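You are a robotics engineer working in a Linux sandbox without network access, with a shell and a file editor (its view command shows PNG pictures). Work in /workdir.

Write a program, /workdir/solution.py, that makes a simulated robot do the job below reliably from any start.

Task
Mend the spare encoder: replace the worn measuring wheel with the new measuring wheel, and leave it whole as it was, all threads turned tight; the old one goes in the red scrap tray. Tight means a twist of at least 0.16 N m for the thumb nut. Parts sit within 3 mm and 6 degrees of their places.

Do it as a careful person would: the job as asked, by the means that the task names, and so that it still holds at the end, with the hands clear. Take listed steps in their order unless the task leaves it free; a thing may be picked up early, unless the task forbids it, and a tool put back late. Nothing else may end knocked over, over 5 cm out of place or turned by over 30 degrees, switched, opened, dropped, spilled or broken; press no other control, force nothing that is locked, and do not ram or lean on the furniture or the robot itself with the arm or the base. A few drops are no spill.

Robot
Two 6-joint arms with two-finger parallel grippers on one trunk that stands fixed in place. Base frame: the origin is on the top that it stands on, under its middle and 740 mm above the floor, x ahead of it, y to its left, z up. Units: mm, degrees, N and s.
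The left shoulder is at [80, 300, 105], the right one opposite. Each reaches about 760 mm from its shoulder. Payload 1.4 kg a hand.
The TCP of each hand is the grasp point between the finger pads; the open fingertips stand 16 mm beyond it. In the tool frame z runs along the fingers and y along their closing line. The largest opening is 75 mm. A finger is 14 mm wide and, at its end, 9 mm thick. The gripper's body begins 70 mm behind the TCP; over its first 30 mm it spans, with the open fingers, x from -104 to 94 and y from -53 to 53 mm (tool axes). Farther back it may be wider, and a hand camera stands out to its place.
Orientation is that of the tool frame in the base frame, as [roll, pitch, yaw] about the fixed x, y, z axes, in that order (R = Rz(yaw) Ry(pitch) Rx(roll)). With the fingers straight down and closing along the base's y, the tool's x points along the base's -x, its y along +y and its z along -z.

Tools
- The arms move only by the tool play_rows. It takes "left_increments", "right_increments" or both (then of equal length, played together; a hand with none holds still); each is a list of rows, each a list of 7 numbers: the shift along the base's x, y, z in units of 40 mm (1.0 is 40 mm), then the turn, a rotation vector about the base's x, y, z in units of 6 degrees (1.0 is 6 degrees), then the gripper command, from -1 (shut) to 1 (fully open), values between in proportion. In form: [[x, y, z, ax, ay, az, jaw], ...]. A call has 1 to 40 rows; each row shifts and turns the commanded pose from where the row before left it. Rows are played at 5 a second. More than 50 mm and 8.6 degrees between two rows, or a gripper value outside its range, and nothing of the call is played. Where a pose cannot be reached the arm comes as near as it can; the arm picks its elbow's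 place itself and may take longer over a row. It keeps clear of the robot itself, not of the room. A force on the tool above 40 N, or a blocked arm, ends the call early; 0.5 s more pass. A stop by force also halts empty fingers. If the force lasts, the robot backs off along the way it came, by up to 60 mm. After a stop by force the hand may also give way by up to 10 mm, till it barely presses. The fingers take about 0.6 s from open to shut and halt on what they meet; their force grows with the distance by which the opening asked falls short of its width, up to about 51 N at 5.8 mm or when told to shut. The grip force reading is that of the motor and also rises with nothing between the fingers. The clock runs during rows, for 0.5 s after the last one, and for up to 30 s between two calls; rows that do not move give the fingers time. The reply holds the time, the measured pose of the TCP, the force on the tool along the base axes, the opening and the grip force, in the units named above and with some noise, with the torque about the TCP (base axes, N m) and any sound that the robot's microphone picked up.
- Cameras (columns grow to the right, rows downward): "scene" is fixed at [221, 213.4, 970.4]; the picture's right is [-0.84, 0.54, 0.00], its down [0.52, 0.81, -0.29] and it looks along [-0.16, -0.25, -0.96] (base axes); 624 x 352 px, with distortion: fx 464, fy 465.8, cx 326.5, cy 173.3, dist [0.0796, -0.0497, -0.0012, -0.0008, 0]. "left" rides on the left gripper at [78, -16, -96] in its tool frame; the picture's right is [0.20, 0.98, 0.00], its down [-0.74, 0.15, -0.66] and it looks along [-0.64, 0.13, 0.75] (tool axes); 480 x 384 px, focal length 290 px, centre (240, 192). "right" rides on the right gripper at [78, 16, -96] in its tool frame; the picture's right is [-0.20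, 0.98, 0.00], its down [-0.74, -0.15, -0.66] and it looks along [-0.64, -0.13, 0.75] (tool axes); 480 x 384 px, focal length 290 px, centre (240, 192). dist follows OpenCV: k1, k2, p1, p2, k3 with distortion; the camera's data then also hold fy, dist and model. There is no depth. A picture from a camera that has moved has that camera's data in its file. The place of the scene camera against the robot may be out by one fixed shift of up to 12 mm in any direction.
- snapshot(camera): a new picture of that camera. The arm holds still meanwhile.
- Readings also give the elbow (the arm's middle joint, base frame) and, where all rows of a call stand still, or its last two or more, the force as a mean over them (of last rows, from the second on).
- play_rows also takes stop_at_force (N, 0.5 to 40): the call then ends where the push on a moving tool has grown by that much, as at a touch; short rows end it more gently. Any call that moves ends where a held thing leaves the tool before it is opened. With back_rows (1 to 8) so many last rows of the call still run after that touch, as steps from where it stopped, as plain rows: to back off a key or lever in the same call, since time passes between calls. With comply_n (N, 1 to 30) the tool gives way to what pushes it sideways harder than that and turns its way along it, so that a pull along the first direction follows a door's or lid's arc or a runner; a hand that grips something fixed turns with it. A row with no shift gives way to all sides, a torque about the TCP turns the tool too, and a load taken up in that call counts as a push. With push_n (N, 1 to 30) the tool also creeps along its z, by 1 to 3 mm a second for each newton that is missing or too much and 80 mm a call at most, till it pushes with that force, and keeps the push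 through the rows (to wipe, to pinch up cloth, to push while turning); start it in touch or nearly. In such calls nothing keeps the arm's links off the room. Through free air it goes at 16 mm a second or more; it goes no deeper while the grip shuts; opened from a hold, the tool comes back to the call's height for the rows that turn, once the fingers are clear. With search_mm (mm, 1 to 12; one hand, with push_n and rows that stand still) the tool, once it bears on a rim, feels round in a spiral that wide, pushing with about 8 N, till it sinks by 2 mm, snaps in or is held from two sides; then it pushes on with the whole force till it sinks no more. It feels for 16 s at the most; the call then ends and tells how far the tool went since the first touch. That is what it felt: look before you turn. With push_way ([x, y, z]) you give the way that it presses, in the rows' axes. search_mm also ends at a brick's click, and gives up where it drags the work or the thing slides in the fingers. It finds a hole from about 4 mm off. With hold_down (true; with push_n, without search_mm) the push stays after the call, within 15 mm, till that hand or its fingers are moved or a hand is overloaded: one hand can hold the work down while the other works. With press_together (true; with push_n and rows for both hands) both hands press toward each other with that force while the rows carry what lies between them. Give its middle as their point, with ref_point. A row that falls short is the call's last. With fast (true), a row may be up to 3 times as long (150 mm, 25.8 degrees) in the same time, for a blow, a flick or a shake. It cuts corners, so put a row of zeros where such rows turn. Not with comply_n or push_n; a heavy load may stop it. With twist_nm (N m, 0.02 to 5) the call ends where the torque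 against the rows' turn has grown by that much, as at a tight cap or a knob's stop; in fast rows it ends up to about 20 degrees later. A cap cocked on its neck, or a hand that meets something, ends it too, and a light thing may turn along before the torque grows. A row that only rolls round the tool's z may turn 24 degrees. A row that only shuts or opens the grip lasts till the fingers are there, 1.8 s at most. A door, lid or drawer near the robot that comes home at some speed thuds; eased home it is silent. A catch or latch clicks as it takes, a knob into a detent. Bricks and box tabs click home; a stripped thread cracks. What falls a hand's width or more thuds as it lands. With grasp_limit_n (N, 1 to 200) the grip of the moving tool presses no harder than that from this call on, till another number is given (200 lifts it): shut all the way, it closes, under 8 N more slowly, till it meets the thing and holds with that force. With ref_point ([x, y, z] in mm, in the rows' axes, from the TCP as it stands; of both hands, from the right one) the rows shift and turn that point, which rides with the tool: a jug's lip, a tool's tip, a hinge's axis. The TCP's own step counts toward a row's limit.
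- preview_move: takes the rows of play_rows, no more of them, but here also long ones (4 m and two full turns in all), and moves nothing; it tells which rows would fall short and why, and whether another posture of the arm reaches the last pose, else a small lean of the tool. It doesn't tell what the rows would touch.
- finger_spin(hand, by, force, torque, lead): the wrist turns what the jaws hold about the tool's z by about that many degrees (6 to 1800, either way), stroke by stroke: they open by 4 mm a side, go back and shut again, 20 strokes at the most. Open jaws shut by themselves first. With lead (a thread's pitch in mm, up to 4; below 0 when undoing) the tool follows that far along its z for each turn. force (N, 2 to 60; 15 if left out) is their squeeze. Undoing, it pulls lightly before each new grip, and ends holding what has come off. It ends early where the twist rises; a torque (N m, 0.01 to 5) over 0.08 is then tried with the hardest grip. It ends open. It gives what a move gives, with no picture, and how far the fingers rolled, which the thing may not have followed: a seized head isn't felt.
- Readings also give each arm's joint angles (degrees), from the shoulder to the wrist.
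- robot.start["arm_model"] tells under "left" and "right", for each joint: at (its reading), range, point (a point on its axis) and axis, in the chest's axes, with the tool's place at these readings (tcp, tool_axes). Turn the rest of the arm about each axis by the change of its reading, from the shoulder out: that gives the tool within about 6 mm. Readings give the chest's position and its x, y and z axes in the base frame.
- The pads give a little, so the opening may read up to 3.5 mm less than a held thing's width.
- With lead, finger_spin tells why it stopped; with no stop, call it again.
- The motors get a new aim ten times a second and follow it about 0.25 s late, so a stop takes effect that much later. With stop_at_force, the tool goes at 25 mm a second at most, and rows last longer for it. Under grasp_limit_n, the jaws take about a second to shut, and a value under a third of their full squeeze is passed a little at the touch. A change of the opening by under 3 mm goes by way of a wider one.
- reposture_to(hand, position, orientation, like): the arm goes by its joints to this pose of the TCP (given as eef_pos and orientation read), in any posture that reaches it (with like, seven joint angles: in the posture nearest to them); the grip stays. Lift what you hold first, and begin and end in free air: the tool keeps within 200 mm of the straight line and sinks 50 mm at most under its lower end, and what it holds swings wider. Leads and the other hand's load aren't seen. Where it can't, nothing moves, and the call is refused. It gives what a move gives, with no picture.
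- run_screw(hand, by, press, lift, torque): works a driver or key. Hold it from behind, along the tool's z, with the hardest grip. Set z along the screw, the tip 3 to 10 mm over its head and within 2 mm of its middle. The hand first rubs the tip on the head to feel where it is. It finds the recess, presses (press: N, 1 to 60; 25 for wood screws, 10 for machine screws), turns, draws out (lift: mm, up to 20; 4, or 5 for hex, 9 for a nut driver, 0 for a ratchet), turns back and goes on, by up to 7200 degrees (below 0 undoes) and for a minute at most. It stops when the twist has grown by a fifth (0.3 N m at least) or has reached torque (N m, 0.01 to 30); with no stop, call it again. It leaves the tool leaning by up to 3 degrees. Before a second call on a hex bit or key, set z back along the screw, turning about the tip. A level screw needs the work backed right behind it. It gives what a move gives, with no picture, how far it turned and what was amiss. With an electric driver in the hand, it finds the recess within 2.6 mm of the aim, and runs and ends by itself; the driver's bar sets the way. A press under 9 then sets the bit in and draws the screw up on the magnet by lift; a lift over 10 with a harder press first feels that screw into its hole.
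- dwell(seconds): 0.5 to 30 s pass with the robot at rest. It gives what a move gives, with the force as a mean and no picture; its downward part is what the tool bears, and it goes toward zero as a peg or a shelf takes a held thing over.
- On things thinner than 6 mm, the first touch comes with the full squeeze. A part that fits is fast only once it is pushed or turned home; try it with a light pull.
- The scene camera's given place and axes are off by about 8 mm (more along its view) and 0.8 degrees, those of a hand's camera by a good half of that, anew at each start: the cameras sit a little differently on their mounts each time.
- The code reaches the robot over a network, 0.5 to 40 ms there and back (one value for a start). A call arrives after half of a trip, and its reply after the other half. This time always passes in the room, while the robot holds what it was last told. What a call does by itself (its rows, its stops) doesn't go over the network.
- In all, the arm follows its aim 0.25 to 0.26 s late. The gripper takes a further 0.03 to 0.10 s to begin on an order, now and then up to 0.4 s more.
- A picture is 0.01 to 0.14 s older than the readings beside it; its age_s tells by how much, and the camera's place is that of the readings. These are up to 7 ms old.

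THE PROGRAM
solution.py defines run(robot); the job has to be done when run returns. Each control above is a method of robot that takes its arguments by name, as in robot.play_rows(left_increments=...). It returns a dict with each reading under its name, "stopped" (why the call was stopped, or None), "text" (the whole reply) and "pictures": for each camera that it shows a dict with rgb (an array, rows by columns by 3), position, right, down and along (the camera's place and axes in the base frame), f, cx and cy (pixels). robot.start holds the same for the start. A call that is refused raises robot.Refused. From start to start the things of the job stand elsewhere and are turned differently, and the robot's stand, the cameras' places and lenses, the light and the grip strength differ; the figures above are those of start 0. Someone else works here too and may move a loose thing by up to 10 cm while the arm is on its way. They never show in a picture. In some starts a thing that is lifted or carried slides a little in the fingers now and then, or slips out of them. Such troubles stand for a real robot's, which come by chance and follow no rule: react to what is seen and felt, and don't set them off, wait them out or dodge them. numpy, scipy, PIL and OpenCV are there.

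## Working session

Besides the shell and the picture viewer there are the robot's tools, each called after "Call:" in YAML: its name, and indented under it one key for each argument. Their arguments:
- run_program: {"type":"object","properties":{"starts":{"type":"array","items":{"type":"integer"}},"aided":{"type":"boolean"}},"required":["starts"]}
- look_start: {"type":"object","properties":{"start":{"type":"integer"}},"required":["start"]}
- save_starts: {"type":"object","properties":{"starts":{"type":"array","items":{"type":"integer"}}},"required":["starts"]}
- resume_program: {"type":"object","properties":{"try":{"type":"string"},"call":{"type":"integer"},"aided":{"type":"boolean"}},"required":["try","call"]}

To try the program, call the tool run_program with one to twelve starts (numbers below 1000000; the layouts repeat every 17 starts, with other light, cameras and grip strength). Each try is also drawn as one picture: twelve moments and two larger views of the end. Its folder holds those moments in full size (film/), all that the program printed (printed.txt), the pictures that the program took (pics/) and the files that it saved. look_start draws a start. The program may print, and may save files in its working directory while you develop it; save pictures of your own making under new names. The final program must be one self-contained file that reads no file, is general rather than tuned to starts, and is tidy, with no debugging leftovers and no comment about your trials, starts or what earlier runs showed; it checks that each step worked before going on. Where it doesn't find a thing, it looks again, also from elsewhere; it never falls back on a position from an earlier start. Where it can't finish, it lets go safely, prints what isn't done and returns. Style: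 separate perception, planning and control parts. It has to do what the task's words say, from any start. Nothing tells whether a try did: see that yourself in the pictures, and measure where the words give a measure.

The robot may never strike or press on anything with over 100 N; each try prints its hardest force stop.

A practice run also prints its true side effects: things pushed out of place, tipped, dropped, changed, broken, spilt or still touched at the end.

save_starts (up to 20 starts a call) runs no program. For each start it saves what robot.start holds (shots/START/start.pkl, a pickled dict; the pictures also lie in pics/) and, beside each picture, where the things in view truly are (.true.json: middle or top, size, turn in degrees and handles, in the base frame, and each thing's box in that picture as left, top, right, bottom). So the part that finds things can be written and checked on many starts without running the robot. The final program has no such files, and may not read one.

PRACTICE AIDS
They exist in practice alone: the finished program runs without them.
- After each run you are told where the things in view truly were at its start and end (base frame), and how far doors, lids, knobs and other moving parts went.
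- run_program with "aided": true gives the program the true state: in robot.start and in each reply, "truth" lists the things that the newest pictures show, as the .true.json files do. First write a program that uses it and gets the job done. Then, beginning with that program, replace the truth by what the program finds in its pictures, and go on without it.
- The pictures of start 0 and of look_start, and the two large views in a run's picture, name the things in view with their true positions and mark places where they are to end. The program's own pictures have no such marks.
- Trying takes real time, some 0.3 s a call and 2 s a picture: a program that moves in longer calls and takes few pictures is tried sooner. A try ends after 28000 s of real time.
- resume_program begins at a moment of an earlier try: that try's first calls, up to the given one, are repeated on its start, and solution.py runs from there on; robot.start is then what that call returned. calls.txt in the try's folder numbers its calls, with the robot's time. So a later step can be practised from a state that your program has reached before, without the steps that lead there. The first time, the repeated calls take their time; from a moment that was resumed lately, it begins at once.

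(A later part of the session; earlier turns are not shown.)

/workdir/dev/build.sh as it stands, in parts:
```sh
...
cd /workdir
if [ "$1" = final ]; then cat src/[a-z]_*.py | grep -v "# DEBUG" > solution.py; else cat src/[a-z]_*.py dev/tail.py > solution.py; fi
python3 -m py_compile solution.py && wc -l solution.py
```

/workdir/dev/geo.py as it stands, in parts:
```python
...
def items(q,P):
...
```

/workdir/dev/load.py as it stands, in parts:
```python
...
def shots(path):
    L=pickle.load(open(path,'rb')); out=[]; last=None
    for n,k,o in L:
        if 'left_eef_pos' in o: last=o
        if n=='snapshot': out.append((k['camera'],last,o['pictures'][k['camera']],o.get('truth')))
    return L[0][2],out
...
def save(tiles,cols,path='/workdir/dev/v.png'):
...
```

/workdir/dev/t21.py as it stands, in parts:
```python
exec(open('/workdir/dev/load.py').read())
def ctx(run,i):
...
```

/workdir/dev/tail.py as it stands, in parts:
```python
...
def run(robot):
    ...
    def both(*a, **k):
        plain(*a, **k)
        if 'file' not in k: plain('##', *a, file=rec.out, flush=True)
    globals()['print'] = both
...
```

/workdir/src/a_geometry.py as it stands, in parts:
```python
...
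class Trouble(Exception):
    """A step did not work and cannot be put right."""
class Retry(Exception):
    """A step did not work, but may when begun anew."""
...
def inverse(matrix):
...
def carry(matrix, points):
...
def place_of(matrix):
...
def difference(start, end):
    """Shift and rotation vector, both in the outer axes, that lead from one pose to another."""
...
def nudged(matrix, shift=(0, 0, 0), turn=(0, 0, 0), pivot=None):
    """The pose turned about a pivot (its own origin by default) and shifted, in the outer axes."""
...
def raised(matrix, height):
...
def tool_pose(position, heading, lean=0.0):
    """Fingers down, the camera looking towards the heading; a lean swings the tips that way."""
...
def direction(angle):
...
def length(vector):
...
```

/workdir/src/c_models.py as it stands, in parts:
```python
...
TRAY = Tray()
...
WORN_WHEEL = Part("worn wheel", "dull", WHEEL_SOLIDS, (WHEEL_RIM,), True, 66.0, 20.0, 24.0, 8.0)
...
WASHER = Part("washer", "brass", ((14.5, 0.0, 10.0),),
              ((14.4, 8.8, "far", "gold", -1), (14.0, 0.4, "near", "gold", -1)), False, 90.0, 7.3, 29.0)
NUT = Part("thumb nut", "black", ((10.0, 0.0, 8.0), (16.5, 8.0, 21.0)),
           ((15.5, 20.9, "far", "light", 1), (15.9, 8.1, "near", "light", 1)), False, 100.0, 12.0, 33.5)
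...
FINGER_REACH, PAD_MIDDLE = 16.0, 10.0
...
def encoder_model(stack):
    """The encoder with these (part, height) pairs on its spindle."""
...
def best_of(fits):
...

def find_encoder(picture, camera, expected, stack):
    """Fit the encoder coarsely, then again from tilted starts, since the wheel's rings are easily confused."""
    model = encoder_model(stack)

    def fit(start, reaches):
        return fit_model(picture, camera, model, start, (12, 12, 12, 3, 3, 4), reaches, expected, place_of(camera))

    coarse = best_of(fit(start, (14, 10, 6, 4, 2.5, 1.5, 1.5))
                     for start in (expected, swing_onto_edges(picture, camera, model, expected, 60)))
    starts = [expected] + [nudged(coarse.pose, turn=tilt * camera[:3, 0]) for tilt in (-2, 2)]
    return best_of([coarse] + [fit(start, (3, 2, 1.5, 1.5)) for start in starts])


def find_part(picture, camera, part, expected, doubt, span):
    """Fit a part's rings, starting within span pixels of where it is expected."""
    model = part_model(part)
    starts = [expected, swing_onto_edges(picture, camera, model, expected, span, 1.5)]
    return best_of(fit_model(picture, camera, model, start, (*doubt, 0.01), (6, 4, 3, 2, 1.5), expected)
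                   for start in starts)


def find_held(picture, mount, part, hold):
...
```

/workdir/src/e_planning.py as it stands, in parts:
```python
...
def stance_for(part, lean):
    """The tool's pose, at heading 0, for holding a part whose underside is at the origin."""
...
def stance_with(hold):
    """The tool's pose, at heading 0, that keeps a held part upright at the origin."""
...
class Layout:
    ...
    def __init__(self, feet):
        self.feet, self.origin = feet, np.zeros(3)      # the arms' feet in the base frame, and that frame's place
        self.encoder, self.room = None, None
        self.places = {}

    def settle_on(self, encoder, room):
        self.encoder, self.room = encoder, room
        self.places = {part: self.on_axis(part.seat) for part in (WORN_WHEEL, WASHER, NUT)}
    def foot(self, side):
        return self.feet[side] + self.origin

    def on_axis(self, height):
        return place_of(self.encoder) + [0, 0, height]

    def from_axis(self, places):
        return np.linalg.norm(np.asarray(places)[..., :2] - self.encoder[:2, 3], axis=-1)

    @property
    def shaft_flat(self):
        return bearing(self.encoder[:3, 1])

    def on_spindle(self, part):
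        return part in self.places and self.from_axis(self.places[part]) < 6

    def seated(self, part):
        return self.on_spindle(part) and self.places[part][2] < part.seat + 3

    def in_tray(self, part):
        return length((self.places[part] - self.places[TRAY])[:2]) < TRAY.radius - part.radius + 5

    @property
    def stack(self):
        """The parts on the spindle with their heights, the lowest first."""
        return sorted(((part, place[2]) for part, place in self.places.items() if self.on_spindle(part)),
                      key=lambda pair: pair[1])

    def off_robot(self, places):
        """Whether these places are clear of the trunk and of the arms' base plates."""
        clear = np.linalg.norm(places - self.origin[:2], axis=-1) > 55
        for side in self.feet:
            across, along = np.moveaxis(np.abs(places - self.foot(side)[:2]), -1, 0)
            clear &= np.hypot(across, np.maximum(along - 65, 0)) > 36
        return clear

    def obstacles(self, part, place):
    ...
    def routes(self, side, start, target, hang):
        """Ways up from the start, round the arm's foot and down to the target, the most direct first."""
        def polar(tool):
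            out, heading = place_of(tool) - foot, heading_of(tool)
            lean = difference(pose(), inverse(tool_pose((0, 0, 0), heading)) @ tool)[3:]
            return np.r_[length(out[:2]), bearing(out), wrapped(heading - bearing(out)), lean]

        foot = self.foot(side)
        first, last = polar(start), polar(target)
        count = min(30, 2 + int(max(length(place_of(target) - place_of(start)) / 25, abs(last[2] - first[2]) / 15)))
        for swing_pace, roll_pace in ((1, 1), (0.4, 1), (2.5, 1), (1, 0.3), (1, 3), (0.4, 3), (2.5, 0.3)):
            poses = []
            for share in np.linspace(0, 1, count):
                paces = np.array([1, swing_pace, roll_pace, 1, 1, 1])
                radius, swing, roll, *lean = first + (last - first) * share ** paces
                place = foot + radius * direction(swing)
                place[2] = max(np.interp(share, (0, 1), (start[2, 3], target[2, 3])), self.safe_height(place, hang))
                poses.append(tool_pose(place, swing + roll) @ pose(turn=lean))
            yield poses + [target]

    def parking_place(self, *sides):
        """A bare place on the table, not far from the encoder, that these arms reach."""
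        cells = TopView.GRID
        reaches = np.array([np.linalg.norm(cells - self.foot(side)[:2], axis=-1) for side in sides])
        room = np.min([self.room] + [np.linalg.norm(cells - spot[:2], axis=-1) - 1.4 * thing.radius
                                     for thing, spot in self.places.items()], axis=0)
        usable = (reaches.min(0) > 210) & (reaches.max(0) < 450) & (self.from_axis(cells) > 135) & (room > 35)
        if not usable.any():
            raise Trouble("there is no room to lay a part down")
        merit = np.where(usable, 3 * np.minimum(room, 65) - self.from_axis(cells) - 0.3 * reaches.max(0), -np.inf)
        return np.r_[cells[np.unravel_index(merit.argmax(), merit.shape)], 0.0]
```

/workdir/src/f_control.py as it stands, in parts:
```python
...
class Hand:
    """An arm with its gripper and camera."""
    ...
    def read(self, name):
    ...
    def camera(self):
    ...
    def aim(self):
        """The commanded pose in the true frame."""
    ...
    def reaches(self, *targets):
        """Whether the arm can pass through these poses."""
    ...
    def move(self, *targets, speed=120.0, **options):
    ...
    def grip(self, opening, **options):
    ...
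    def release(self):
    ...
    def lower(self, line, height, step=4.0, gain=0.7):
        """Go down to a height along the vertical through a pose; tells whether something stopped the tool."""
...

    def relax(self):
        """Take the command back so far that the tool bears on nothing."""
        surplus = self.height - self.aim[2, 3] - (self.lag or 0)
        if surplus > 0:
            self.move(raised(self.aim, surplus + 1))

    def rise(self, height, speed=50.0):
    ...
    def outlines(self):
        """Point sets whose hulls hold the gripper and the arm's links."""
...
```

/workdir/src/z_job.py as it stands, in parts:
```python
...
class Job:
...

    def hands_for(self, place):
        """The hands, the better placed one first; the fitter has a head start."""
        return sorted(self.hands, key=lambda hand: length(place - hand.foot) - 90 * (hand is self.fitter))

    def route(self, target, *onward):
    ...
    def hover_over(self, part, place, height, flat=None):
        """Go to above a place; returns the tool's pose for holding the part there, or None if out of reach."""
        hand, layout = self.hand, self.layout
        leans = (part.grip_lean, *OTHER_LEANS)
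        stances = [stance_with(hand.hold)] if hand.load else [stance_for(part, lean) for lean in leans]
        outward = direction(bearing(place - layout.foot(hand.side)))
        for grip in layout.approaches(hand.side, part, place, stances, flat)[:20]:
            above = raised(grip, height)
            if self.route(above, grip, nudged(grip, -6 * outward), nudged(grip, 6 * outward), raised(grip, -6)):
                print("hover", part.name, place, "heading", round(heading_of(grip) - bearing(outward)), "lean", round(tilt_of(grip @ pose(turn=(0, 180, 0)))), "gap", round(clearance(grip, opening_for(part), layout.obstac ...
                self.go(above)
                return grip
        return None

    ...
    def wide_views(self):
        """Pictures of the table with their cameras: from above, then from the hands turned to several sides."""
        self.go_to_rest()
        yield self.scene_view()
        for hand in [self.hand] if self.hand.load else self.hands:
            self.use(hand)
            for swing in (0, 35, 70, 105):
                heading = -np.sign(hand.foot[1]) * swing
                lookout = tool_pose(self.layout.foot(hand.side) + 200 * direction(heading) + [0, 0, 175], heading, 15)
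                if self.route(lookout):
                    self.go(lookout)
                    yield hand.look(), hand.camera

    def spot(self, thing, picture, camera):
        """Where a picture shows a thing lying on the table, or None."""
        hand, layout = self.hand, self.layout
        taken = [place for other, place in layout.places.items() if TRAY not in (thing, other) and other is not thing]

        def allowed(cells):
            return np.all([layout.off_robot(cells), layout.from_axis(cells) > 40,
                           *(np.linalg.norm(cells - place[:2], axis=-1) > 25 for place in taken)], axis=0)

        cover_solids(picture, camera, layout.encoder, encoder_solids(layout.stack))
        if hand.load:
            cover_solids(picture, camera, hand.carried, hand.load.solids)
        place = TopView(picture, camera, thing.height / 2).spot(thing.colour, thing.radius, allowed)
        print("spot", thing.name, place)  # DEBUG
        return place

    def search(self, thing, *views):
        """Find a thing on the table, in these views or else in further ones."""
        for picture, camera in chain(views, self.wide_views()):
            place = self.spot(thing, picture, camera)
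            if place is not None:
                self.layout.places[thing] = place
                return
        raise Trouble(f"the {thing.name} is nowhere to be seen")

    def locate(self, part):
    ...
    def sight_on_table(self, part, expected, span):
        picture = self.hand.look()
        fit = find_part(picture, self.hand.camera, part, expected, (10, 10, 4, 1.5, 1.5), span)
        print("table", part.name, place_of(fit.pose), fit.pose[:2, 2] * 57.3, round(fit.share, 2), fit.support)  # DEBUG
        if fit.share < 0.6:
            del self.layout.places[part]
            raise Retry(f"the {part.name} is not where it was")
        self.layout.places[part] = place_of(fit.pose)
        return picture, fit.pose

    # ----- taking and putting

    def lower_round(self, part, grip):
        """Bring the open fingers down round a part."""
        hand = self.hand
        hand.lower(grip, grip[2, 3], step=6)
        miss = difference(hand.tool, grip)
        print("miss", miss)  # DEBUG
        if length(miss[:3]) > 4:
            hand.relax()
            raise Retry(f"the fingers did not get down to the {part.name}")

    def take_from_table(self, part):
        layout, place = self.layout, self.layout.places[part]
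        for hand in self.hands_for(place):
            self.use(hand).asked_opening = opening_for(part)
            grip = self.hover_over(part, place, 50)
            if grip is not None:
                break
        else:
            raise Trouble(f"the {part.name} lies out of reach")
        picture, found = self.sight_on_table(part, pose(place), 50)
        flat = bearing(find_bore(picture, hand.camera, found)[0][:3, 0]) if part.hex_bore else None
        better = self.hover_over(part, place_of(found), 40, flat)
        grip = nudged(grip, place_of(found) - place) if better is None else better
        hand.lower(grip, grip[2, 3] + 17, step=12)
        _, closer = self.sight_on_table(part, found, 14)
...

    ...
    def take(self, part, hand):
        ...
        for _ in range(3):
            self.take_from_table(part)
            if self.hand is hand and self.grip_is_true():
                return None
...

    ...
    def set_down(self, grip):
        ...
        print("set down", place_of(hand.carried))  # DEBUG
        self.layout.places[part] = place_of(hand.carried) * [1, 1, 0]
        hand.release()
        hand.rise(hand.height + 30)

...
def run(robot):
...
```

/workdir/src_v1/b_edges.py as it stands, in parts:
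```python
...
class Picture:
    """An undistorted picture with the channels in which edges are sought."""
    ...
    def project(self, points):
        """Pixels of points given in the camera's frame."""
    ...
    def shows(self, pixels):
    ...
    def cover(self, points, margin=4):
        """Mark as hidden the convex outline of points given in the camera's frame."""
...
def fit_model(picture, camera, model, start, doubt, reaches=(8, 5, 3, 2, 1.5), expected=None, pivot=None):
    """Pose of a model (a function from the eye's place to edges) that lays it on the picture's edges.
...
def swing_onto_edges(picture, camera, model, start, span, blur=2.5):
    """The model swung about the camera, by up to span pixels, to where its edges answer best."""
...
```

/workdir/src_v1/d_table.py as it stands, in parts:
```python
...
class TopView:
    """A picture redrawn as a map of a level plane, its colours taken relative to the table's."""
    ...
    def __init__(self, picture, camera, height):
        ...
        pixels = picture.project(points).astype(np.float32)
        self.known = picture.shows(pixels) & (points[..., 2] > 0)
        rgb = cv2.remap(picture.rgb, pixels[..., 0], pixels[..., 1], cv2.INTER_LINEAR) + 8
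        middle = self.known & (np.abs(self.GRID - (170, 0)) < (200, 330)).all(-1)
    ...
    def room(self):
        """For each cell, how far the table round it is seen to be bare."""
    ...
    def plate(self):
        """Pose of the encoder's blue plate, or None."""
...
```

```bash
cd /workdir && python3 - <<'E'
p='dev/tail.py'; s=open(p).read()
s=s.replace("""        plain(*a, **k)
        if 'file' not in k""","""        if 'file' in k or str(a[0])[0].isupper(): plain(*a, **k)
        if 'file' not in k""")
open(p,'w').write(s)
E
cat > dev/t24.py <<'E'
exec(open('/workdir/dev/load.py').read())
class Fake:
    def __init__(s,st): s.start=st
tiles=[]
for st in (106,107,113,110,101,6):
    L=pickle.load(open(f'runs/018_start{st}/log.pkl','rb')); hands=[Hand(Fake(L[0][2]),h) for h in ('left','right')]
    pic=Picture(L[1][2]['pictures']['scene'])
    for h in hands:
        for pts in h.outlines(): pic.cover(carry(inverse(pic.stated_pose),pts))
    v=TopView(pic,pic.stated_pose,10); room=v.room()
    px=pic.project(carry(inverse(pic.stated_pose),np.dstack([v.GRID,np.full(v.GRID.shape[:2],10)]))).astype(np.float32)
    im=cv2.remap(pic.rgb,px[...,0],px[...,1],cv2.INTER_LINEAR).astype(np.uint8)
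    im[~v.known]//=2
    for lv,c in ((0.5,(255,0,255)),(35,(0,255,0))):
        cs,_=cv2.findContours((room>lv).astype(np.uint8),cv2.RETR_LIST,cv2.CHAIN_APPROX_NONE); cv2.drawContours(im,cs,-1,c,1)
    im=np.ascontiguousarray(im[::-1,::-1]); cv2.putText(im,str(st),(3,14),0,0.5,(0,255,0)); tiles.append(im)
save(tiles,3)
E
python3 dev/t24.py; grep -n "force on\|stopped" runs/018_start113/trace.txt | grep -v torque | cut -c1-330 | head -5; grep "^## hover\|^## Setb" runs/018_start113/trace.txt | head -14
```

```text
511:404 grip<grasp<take_from_table<take<fit<persist t495.6 r d[ 0.  0.  0. -0. -0. -0.] p[83.7, -94.6, 19.1] o[178.9, 0.5, -158.5] F[1.3, 0.3, 1.2] Mz-0.01 w31.9 g0.0 stops so far: 1, the hardest at 40 N | stopped in row 1 (right hand): the force on the tool passed its limit at 40 N (the readings are from after the stop); the co
631:498 grip<grasp<take_from_table<take<fit<persist t564.0 r d[ 0.  0.  0.  0. -0. -0.] p[79.0, -90.6, 19.1] o[178.7, 0.1, -170.4] F[1.0, 0.2, 0.4] Mz-0.01 w33.9 g0.1 stops so far: 2, the hardest at 40 N | stopped in row 1 (right hand): the force on the tool passed its limit at 40 N (the readings are from after the stop); the co
667:524 grip<grasp<take_from_table<take<fit<persist t588.9 r d[ 0.  0.  0.  0. -0. -0.] p[78.6, -90.9, 19.0] o[178.6, 0.2, -170.6] F[-0.4, 0.7, -0.2] Mz0.04 w30.0 g6.2 stops so far: 3, the hardest at 40 N | stopped in row 1 (right hand): the force on the tool passed its limit at 40 N (the readings are from after the stop); the c
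746:587 grip<grasp<take_from_table<take<fit<persist t629.8 r d[ 0.  0.  0.  0. -0. -0.] p[80.0, -89.6, 19.0] o[178.8, 0.0, -171.1] F[-0.4, -0.2, -1.2] Mz-0.02 w38.4 g0.0 stops so far: 4, the hardest at 40 N | stopped in row 1 (right hand): the force on the tool passed its limit at 40 N (the readings are from after the stop); the
902:708 grip<grasp<take_from_table<take<fit<persist t717.3 r d[ 0.  0.  0. -0. -0. -0.] p[80.0, -89.3, 19.0] o[179.0, 0.1, -171.6] F[0.7, 0.9, -0.6] Mz0.01 w26.8 g56.5 stops so far: 5, the hardest at 40 N | stopped in row 1 (right hand): the force on the tool passed its limit at 40 N (the readings are from after the stop); the c
## hover thumb nut [252.  92.   0.] heading 0 lean 0 gap 41
## hover washer [ 80. -92.   0.] heading -60 lean 0 gap 22
## hover worn wheel [ 225.4 -126.5    4. ] heading 0 lean 8 gap 56
## hover new wheel [211.6 196.    0. ] heading -30 lean 8 gap 22
## hover new wheel [211.1 192.4  -4.1] heading -39 lean 8 gap 35
## hover washer [ 79.9 -92.4   0. ] heading -75 lean 0 gap 25
## hover washer [ 77.8 -91.5  -4.4] heading -75 lean 0 gap 23
## hover washer [ 82. -94.   0.] heading -60 lean 2 gap 21
## hover washer [ 82.2 -93.9  -0. ] heading -60 lean 0 gap 21
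## hover washer [ 85.1 -94.5  -5.1] heading -60 lean 0 gap 21
## hover washer [ 82. -94.   0.] heading -60 lean 2 gap 21
## hover washer [ 81.8 -92.9  -0. ] heading -60 lean 0 gap 20
## hover washer [ 84.9 -93.9  -5.5] heading -60 lean 0 gap 21
## hover washer [ 82. -94.   0.] heading -60 lean 3 gap 21
```

View /workdir/dev/v.png

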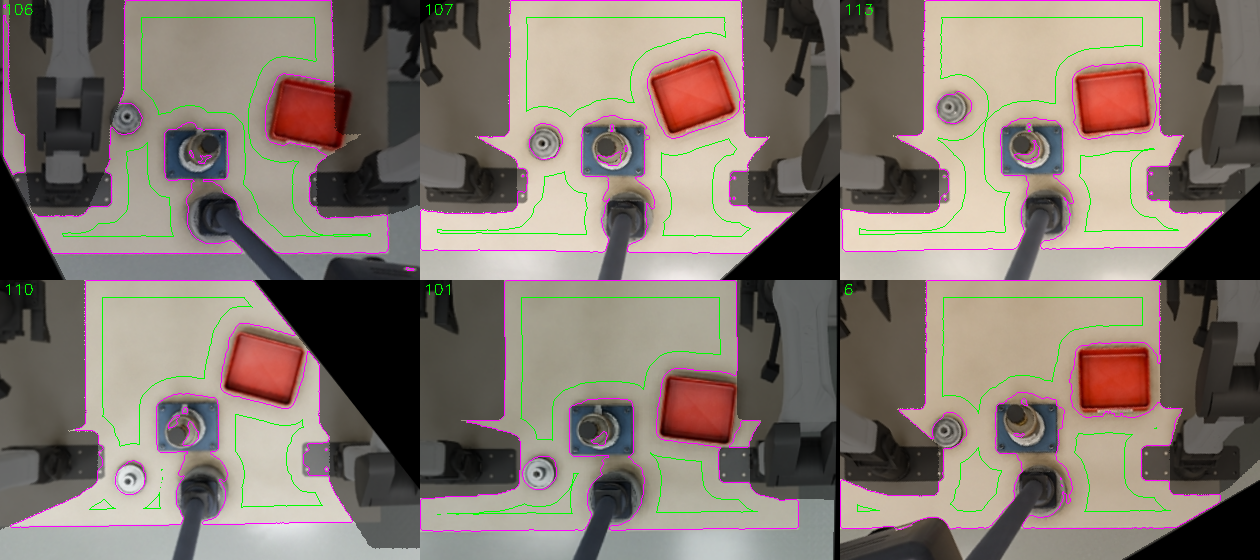

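```bash
cd /workdir && sed -n '498,516p' runs/018_start113/trace.txt | cut -c1-235; echo; grep -n "held new wheel 0.87" -B3 -A8 runs/018_start7/trace.txt | cut -c1-220; python3 - <<'E'
import pickle,numpy as np
L=pickle.load(open('runs/018_start7/log.pkl','rb'))
np.set_printoptions(precision=1,suppress=True,linewidth=150)
for i,(n,k,o) in enumerate(L):
    if n=='play_rows' and 'left_increments' in k and o['t']>325 and len(k['left_increments'])>7:
        p=np.array(last['left_eef_pos']); print(i,o['t']); print((p+np.cumsum(np.array(k['left_increments'])[:,:3],0)*40).T); j=i; break
    if 'left_eef_pos' in o: last=o
for i in range(j,j+12):
    if L[i][0]=='preview_move': print(i,L[i][2]['text'][:200])
E
```

```text
393 travel<go<hover_over<take_from_table<take<fit<pe t488.1 r d[  3.3  -0.5 -15.4   0.    0.   -0.9] p[83.5, -91.9, 59.2] o[178.2, 0.8, -158.5] F[-0.9, 2.1, 3.0] Mz-0.02 w45.5 g0.2 
394 _steer<lower<take_from_table<take<fit<persist t488.8 r d[  0.4  -1.8 -12.   -0.4   0.   -0. ] p[84.4, -94.3, 46.8] o[178.8, 0.4, -158.6] F[-1.0, 0.3, 2.6] Mz-0.05 w45.5 g0.1 
395 _steer<lower<take_from_table<take<fit<persist t489.6 r d[ -0.2  -0.1 -12.    0.1  -0.1   0.1] p[83.6, -95.1, 34.7] o[178.5, 0.6, -158.6] F[0.5, 1.4, 2.6] Mz-0.01 w45.5 g0.0 
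396 _steer<lower<take_from_table<take<fit<persist t490.3 r d[ 0.4  0.5 -2.1 -0.1 -0.   0.1] p[83.8, -94.4, 32.5] o[178.5, 0.6, -158.6] F[-0.2, 0.6, 2.2] Mz-0.04 w45.5 g0.1 
397 look<sight_on_table<take_from_table<take<fit<per right new m [130, 30, 78] y-89 t0; clamp [85, -100, 5] y-146 t0; thumb [260, 91, 11] y-3 t0; worn  [228, -134, 16] y-103 t0
## table washer [ 83.4 -94.5  -2.9] [0.3 0.2] 0.9 43
398 _steer<lower<lower_round<take_from_table<take<fi t491.1 r d[-0.7  0.3 -6.  -0.1 -0.   0.1] p[83.6, -93.6, 26.6] o[178.7, 0.5, -158.5] F[0.4, 0.4, 2.1] Mz0.04 w45.5 g0.1 
399 _steer<lower<lower_round<take_from_table<take<fi t491.9 r d[-0.5 -0.3 -6.   0.  -0.  -0. ] p[83.0, -93.9, 20.6] o[178.7, 0.5, -158.4] F[1.1, 0.8, 1.6] Mz0.03 w45.5 g0.0 
400 _steer<lower<lower_round<take_from_table<take<fi t492.6 r d[-0.1 -0.1 -2.6  0.  -0.  -0.1] p[83.3, -93.7, 18.8] o[178.7, 0.6, -158.5] F[0.8, 2.4, 3.4] Mz0.02 w45.5 g0.2 
401 _steer<lower<lower_round<take_from_table<take<fi t493.3 r d[-0.3 -0.2 -2.  -0.   0.  -0. ] p[83.1, -93.6, 18.7] o[178.7, 0.6, -158.4] F[1.4, 0.5, 6.4] Mz0.01 w45.5 g0.1 
402 _steer<lower<lower_round<take_from_table<take<fi t494.0 r d[ 0.  0. -2. -0. -0. -0.] p[83.4, -93.7, 18.6] o[178.7, 0.6, -158.5] F[0.8, 1.7, 8.2] Mz0.02 w45.5 g0.0 
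403 _steer<lower<lower_round<take_from_table<take<fi t494.8 r d[ 0.  0. -2. -0. -0. -0.] p[83.8, -93.7, 18.5] o[178.7, 0.6, -158.6] F[1.6, 1.6, 12.6] Mz0.0 w45.5 g0.0 
## miss [-0.9 -0.3 -0.5 -0.   0.   0.1]
404 grip<grasp<take_from_table<take<fit<persist t495.6 r d[ 0.  0.  0. -0. -0. -0.] p[83.7, -94.6, 19.1] o[178.9, 0.5, -158.5] F[1.3, 0.3, 1.2] Mz-0.01 w31.9 g0.0 stops so far: 1, the hardest at 40 N | stopped in row 1 (right hand): th
405 grip<grasp<take_from_table<take<fit<persist t496.5 r d[ 0.  0.  0. -0. -0. -0.] p[83.8, -94.5, 19.1] o[178.9, 0.5, -158.5] F[0.5, 0.3, 1.1] Mz0.0 w45.5 g0.0 stops so far: 1, the hardest at 40 N
## Setback: the fingers missed the washer.
406 rise<withdraw<free_hand<persist t498.6 r d[ 0.   0.  62.8 -0.  -0.  -0. ] p[83.8, -95.5, 77.9] o[179.5, 0.1, -158.4] F[1.4, -0.7, -2.8] Mz0.02 w45.5 g0.1 stops so far: 1, the hardest at 40 N
407 reaches<<genexpr><route<go<visit_encoder<locate< every row is in reach
408 travel<go<visit_encoder<locate<persist t501.0 r d[ 44.7 130.1  81.7   7.9  -9.5  40.6] p[129.4, 33.4, 163.2] o[179.7, 13.7, -118.4] F[0.5, -0.8, -1.3] Mz-0.05 w45.5 g0.1 stops so far: 1, the hardest at 40 N

257-208 rise<take_from_table<take<fit<persist t360.4 l d[ 0.   0.  20.7 -0.1  0.4 -0. ] p[19.3, 149.0, 52.6] o[176.5, 9.1, 23.2] F[1.0, 0.0, -4.1] Mz-0.01 w23.2 g52.4 
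258-209 rise<take_from_table<take<fit<persist t361.1 l d[ 0.   0.   6.1 -0.1  0.4 -0. ] p[19.3, 148.0, 58.8] o[176.4, 9.5, 23.3] F[-1.4, 0.7, -3.1] Mz0.07 w23.2 g52.0 
259-210 look<take_from_table<take<fit<persist left new m [32, 168, 33] y-81 t0; clamp [257, 85, 5] y-78 t0; thumb [190, 146, 11] y-12 t0; worn  [211, -134, 16] y-101 t0
260:## held new wheel 0.87 62 [ 3.8  0.3 29.8] [-7.6 -0.7]
261-## bore in hand 14.1 9.4
262-211 reaches<<genexpr><route<go<bring_over_stud<slide every row is in reach
263-212 travel<go<bring_over_stud<slide_on<fit<persist t365.5 l d[ 105.1 -129.    91.6   -0.9    7.2  110.1] p[120.5, 20.2, 153.3] o[-177.3, 12.2, 133.8] F[-2.0, 3.8, -3.1] Mz-0.03 w20.7 g51.9 
264-213 look<sight_encoder<bring_over_stud<slide_on<fit< left new m [126, 33, 127] y44 t15; clamp [257, 85, 5] y-78 t0; thumb [190, 146, 11] y-12 t0; worn  [211, -134, 16] y-101 t0
265-## held new wheel 0.85 56 [ 0.1  0.5 31. ] [ 6.9 -1.7]
266-## bore in hand 25.2 2.9
267-## fix [-11.7  18.   -7.7   2.6   2.2   0.1] 0.96 72
268-## Setback: the new wheel has slid in the fingers.
196 353.1
[[313.3 307.1 301.  292.7 284.4 274.3 264.2 252.7 241.2 228.6 216.1 202.8 189.6 176.  162.5 149.  135.5 122.4 109.3  96.9  84.5  73.1  61.7  51.6
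   41.4  32.7  23.9  23.9]
 [283.3 266.4 249.5 234.3 219.1 205.7 192.3 181.  169.7 160.7 151.6 144.7 137.9 133.4 128.8 126.5 124.1 123.9 123.7 125.4 127.2 130.6 134.1 139.1
  144.1 150.3 156.5 156.5]
 [ 97.3  96.4  95.4  94.4  93.5  92.5  91.5  90.5  89.6  88.6  87.6  86.7  85.7  88.6  91.5  97.4 103.3 103.4 103.5  98.5  93.4  84.8  76.2  75.1
   74.   73.1  72.1  72.1]]
198 every row is in reach
199 every row is in reach
```

```bash
cd /workdir && grep -n "look\|scene" runs/018_start110/trace.txt | tail -4 | cut -c1-200; python3 - <<'E'
import subprocess,re
ids=[l.split()[0] for l in open('runs/018_start110/trace.txt') if re.match(r'\d+ (look|scene_view)',l)][-3:]
subprocess.run(['python3','dev/at.py','018_start110',*ids])
E
```

```text
213:171 look<put_in_tray<scrap<persist right new m [25, 147, 12] y-57 t0; clamp [257, 69, 5] y-72 t0; thumb [206, 145, 11] y-15 t0; worn  [247, -127, 106] y-106 t1
233:187 look<sight_on_table<put_in_tray<scrap<persist right new m [25, 147, 12] y-57 t0; clamp [257, 69, 5] y-72 t0; thumb [206, 145, 11] y-15 t0; worn  [250, -128, 16] y-106 t0
242:193 look<sight_on_table<take_from_table<take<fit<per left new m [-23, 215, 12] y-64 t0; clamp [257, 69, 5] y-72 t0; thumb [206, 145, 11] y-15 t0; worn  [250, -128, 16] y-106 t0
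247:196 look<sight_encoder<visit_encoder<locate<persist left new m [-23, 215, 12] y-64 t0; clamp [257, 69, 5] y-72 t0; thumb [206, 145, 11] y-15 t0; worn  [250, -128, 16] y-106 t0
```

View /workdir/dev/v.png

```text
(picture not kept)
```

```bash
cd /workdir && wc -l src/*.py && python3 - <<'E'
def sub(p, *pairs):
    s=open(p).read()
    for a,b in pairs:
        assert s.count(a)==1,(p,a,s.count(a))
        s=s.replace(a,b)
    open(p,'w').write(s)

sub('src/d_table.py',
('''        self.known = picture.shows(pixels) & (points[..., 2] > 0)
''','''        steep = np.linalg.norm(self.GRID - camera[:2, 3], axis=-1) < 1.7 * (camera[2, 3] - height)
        self.known = picture.shows(pixels) & (points[..., 2] > 0) & steep
'''))

s=open('src/c_models.py').read()
a=s.index("def find_encoder"); b=s.index("def find_part")
s=s[:a]+'''def find_encoder(picture, camera, expected, stack):
    """Fit the encoder near where it is expected or, failing that, in a ring of places round there."""
    model = encoder_model(stack)

    def near(place, span):
        def fit(start, reaches):
            return fit_model(picture, camera, model, start, (12, 12, 12, 3, 3, 4), reaches, place, place_of(camera))

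        coarse = best_of(fit(start, (14, 10, 6, 4, 2.5, 1.5, 1.5))
                         for start in (place, swing_onto_edges(picture, camera, model, place, span)))
        # The wheel's rings are easily taken for one another, which tilts the fit.
        starts = [place] + [nudged(coarse.pose, turn=tilt * camera[:3, 0]) for tilt in (-2, 2)]
        return best_of([coarse] + [fit(start, (3, 2, 1.5, 1.5)) for start in starts])

    fit = near(expected, 60)
    if fit.share > 0.8:
        return fit
    return best_of([fit] + [near(nudged(expected, 27 * direction(angle)), 30) for angle in np.arange(0.0, 360, 45)])


'''+s[b:]
open('src/c_models.py','w').write(s)

sub('src/e_planning.py',
('''        self.places = {}

    def settle_on''','''        self.places = {}
        self.ruled_out = []                             # places where a thing was sought in vain

    def settle_on'''),
('''        for swing_pace, roll_pace in''','''        lean_pace = 4 if start[2, 3] > target[2, 3] else 0.25       # low down the wrist is freest
        for swing_pace, roll_pace in'''),
("paces = np.array([1, swing_pace, roll_pace, 1, 1, 1])","paces = np.array([1, swing_pace, roll_pace, *[lean_pace] * 3])"),
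('''        """A bare place on the table, not far from the encoder, that these arms reach."""''','''        """A bare place out in front of the robot, not far from the encoder, that these arms reach."""'''),
('''        usable = (reaches.min(0) > 210) & (reaches.max(0) < 450) & (self.from_axis(cells) > 135) & (room > 35)
''','''        usable = (reaches.min(0) > 210) & (reaches.max(0) < 450) & (self.from_axis(cells) > 135) & (room > 35)
        usable &= cells[..., 0] > self.origin[0] + 170
'''))

sub('src/f_control.py',
('''    def relax(self):
        """Take the command back so far that the tool bears on nothing."""
        surplus = self.height - self.aim[2, 3] - (self.lag or 0)
        if surplus > 0:
            self.move(raised(self.aim, surplus + 1))
''','''    @property
    def surplus(self):
        """How much farther the command has gone down than the tool has followed it."""
        return self.height - self.aim[2, 3] - (self.lag or 0)

    def relax(self):
        """Take the command back so far that the tool bears on nothing."""
        if self.surplus > 0:
            self.move(raised(self.aim, self.surplus + 1))

    def ease_off(self):
        """Lift the tool just clear of what it bears on, since fingers that scrape the table jolt the arm."""
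        if self.surplus > 1.5:
            clear = self.height + 1.2
            self.relax()
            for _ in range(8):
                if self.height > clear:
                    break
                self.move(raised(self.aim, 1.5))
'''))

sub('src/z_job.py',
('''    def hands_for(self, place):
        """The hands, the better placed one first; the fitter has a head start."""
        return sorted(self.hands, key=lambda hand: length(place - hand.foot) - 90 * (hand is self.fitter))
''','''    def hands_for(self, place, wanted=None):
        """The hands, the better placed one first; the one that is wanted has a head start."""
        return sorted(self.hands, key=lambda hand: length(place - hand.foot) - 220 * (hand is wanted))
'''),
('''        stances = [stance_with(hand.hold)] if hand.load else [stance_for(part, lean) for lean in leans]
''','''        stances = [stance_for(part, lean) for lean in leans]
        if hand.load:
            stances = [stance_with(hand.hold), stances[0]]
'''),
('''            for swing in (0, 35, 70, 105):
                heading = -np.sign(hand.foot[1]) * swing
                lookout = tool_pose(self.layout.foot(hand.side) + 200 * direction(heading) + [0, 0, 175], heading, 15)
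''','''            for swing in (0, 40, 80, 120, -40):
                heading = -np.sign(hand.foot[1]) * swing
                lookout = tool_pose(self.layout.foot(hand.side) + 165 * direction(heading) + [0, 0, 135], heading)
'''),
('''        taken = [place for other, place in layout.places.items() if TRAY not in (thing, other) and other is not thing]
''','''        taken = [place for other, place in layout.places.items() if TRAY not in (thing, other) and other is not thing]
        taken += layout.ruled_out if thing is not TRAY else []
'''),
("layout.from_axis(cells) > 40,\n                           *(np.linalg.norm(cells - place[:2], axis=-1) > 25","layout.from_axis(cells) > 40,\n                           *(np.linalg.norm(cells - place[:2], axis=-1) > 20"),
('''        raise Trouble(f"the {thing.name} is nowhere to be seen")
''','''        self.layout.ruled_out.clear()
        raise Retry(f"the {thing.name} is nowhere to be seen")
'''),
('''        if fit.share < 0.6:
            del self.layout.places[part]
            raise Retry(f"the {part.name} is not where it was")
''','''        if fit.share < 0.6:
            self.layout.ruled_out.append(self.layout.places.pop(part))
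            place = self.spot(part, picture, self.hand.camera)
            if place is not None:
                self.layout.places[part] = place
            raise Retry(f"the {part.name} is not where it was")
        self.layout.ruled_out.clear()
'''),
('''        hand.lower(grip, grip[2, 3], step=6)
        miss = difference(hand.tool, grip)
        print("miss", miss)  # DEBUG
        if length(miss[:3]) > 4:
            hand.relax()
            raise Retry''','''        near_table = grip[2, 3] - FINGER_REACH < 5 and part.height < 15       # a flat part is gripped by feel
        hand.lower(grip, grip[2, 3] - 3.5 * near_table, step=6)
        miss = difference(hand.tool, grip)
        print("miss", miss, round(hand.surplus, 1))  # DEBUG
        hand.ease_off()
        if length(miss[:2]) > 4 or miss[2] < -4:
            raise Retry'''),
('''    def take_from_table(self, part):
        layout, place = self.layout, self.layout.places[part]
        for hand in self.hands_for(place):''','''    def take_from_table(self, part, wanted):
        layout, place = self.layout, self.layout.places[part]
        for hand in self.hands_for(place, wanted):'''),
('''            raise Trouble(f"the {part.name} lies out of reach")''','''            layout.ruled_out.append(layout.places.pop(part))
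            raise Retry(f"what looks like the {part.name} lies out of reach")'''),
("            self.take_from_table(part)\n","            self.take_from_table(part, hand)\n"),
('''        self.layout.places[part] = place_of(hand.carried) * [1, 1, 0]
        hand.release()''','''        self.layout.places[part] = place_of(hand.carried) * [1, 1, 0]
        hand.ease_off()
        hand.release()'''))
E
cat > dev/t25.py <<'E'
exec(open('/workdir/dev/t21.py').read().split("if __name__")[0])
import time,re
for st in (101,104,111):
    run=f'018_start{st}'; L=pickle.load(open(f'runs/{run}/log.pkl','rb')); sp=Picture(L[1][2]['pictures']['scene']); enc=TopView(sp,sp.stated_pose,10).plate()
    for i in [i for i,x in enumerate(L) if x[0]=='snapshot' and x[1]['camera']=='left'][:3]:
        pic,T,mount,tr=ctx(run,i); t=time.time()
        fit=find_encoder(pic,T@mount,enc,[(p,p.seat) for p in (WORN_WHEEL,WASHER,NUT)])
        print(st,i,round(fit.share,2),fit.support,difference(T,enc@inverse(fit.pose)@T),round(time.time()-t,1))
E
python3 dev/t25.py
```

```text
  100 src/a_geometry.py
  195 src/b_edges.py
  202 src/c_models.py
   76 src/d_table.py
  162 src/e_planning.py
  242 src/f_control.py
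  477 src/z_job.py
 1454 total
101 4 0.89 111 [ 2.65 36.   -3.25  2.08  0.61 -1.34] 2.8
101 7 0.94 117 [ 1.85 36.17 -2.95  2.16  0.58 -1.54] 2.7
101 10 0.86 99 [ 3.45 36.07 -3.42  1.95  0.67 -1.4 ] 2.8
104 4 0.97 39 [-14.44 -35.37   1.59  -3.     0.04  -0.87] 2.8
104 7 1.0 51 [-15.36 -35.47   1.4   -3.02   0.11  -1.15] 3.0
104 10 0.93 28 [-13.75 -35.72   1.53  -2.95  -0.12  -0.48] 2.7
111 4 0.98 47 [  6.83 -26.85  -3.48   0.49   0.97   0.01] 2.7
111 7 1.0 48 [  5.46 -27.11  -3.34   0.38   1.    -0.54] 2.7
111 10 0.92 35 [  7.13 -26.76  -3.85   0.42   0.9    0.06] 3.3
```

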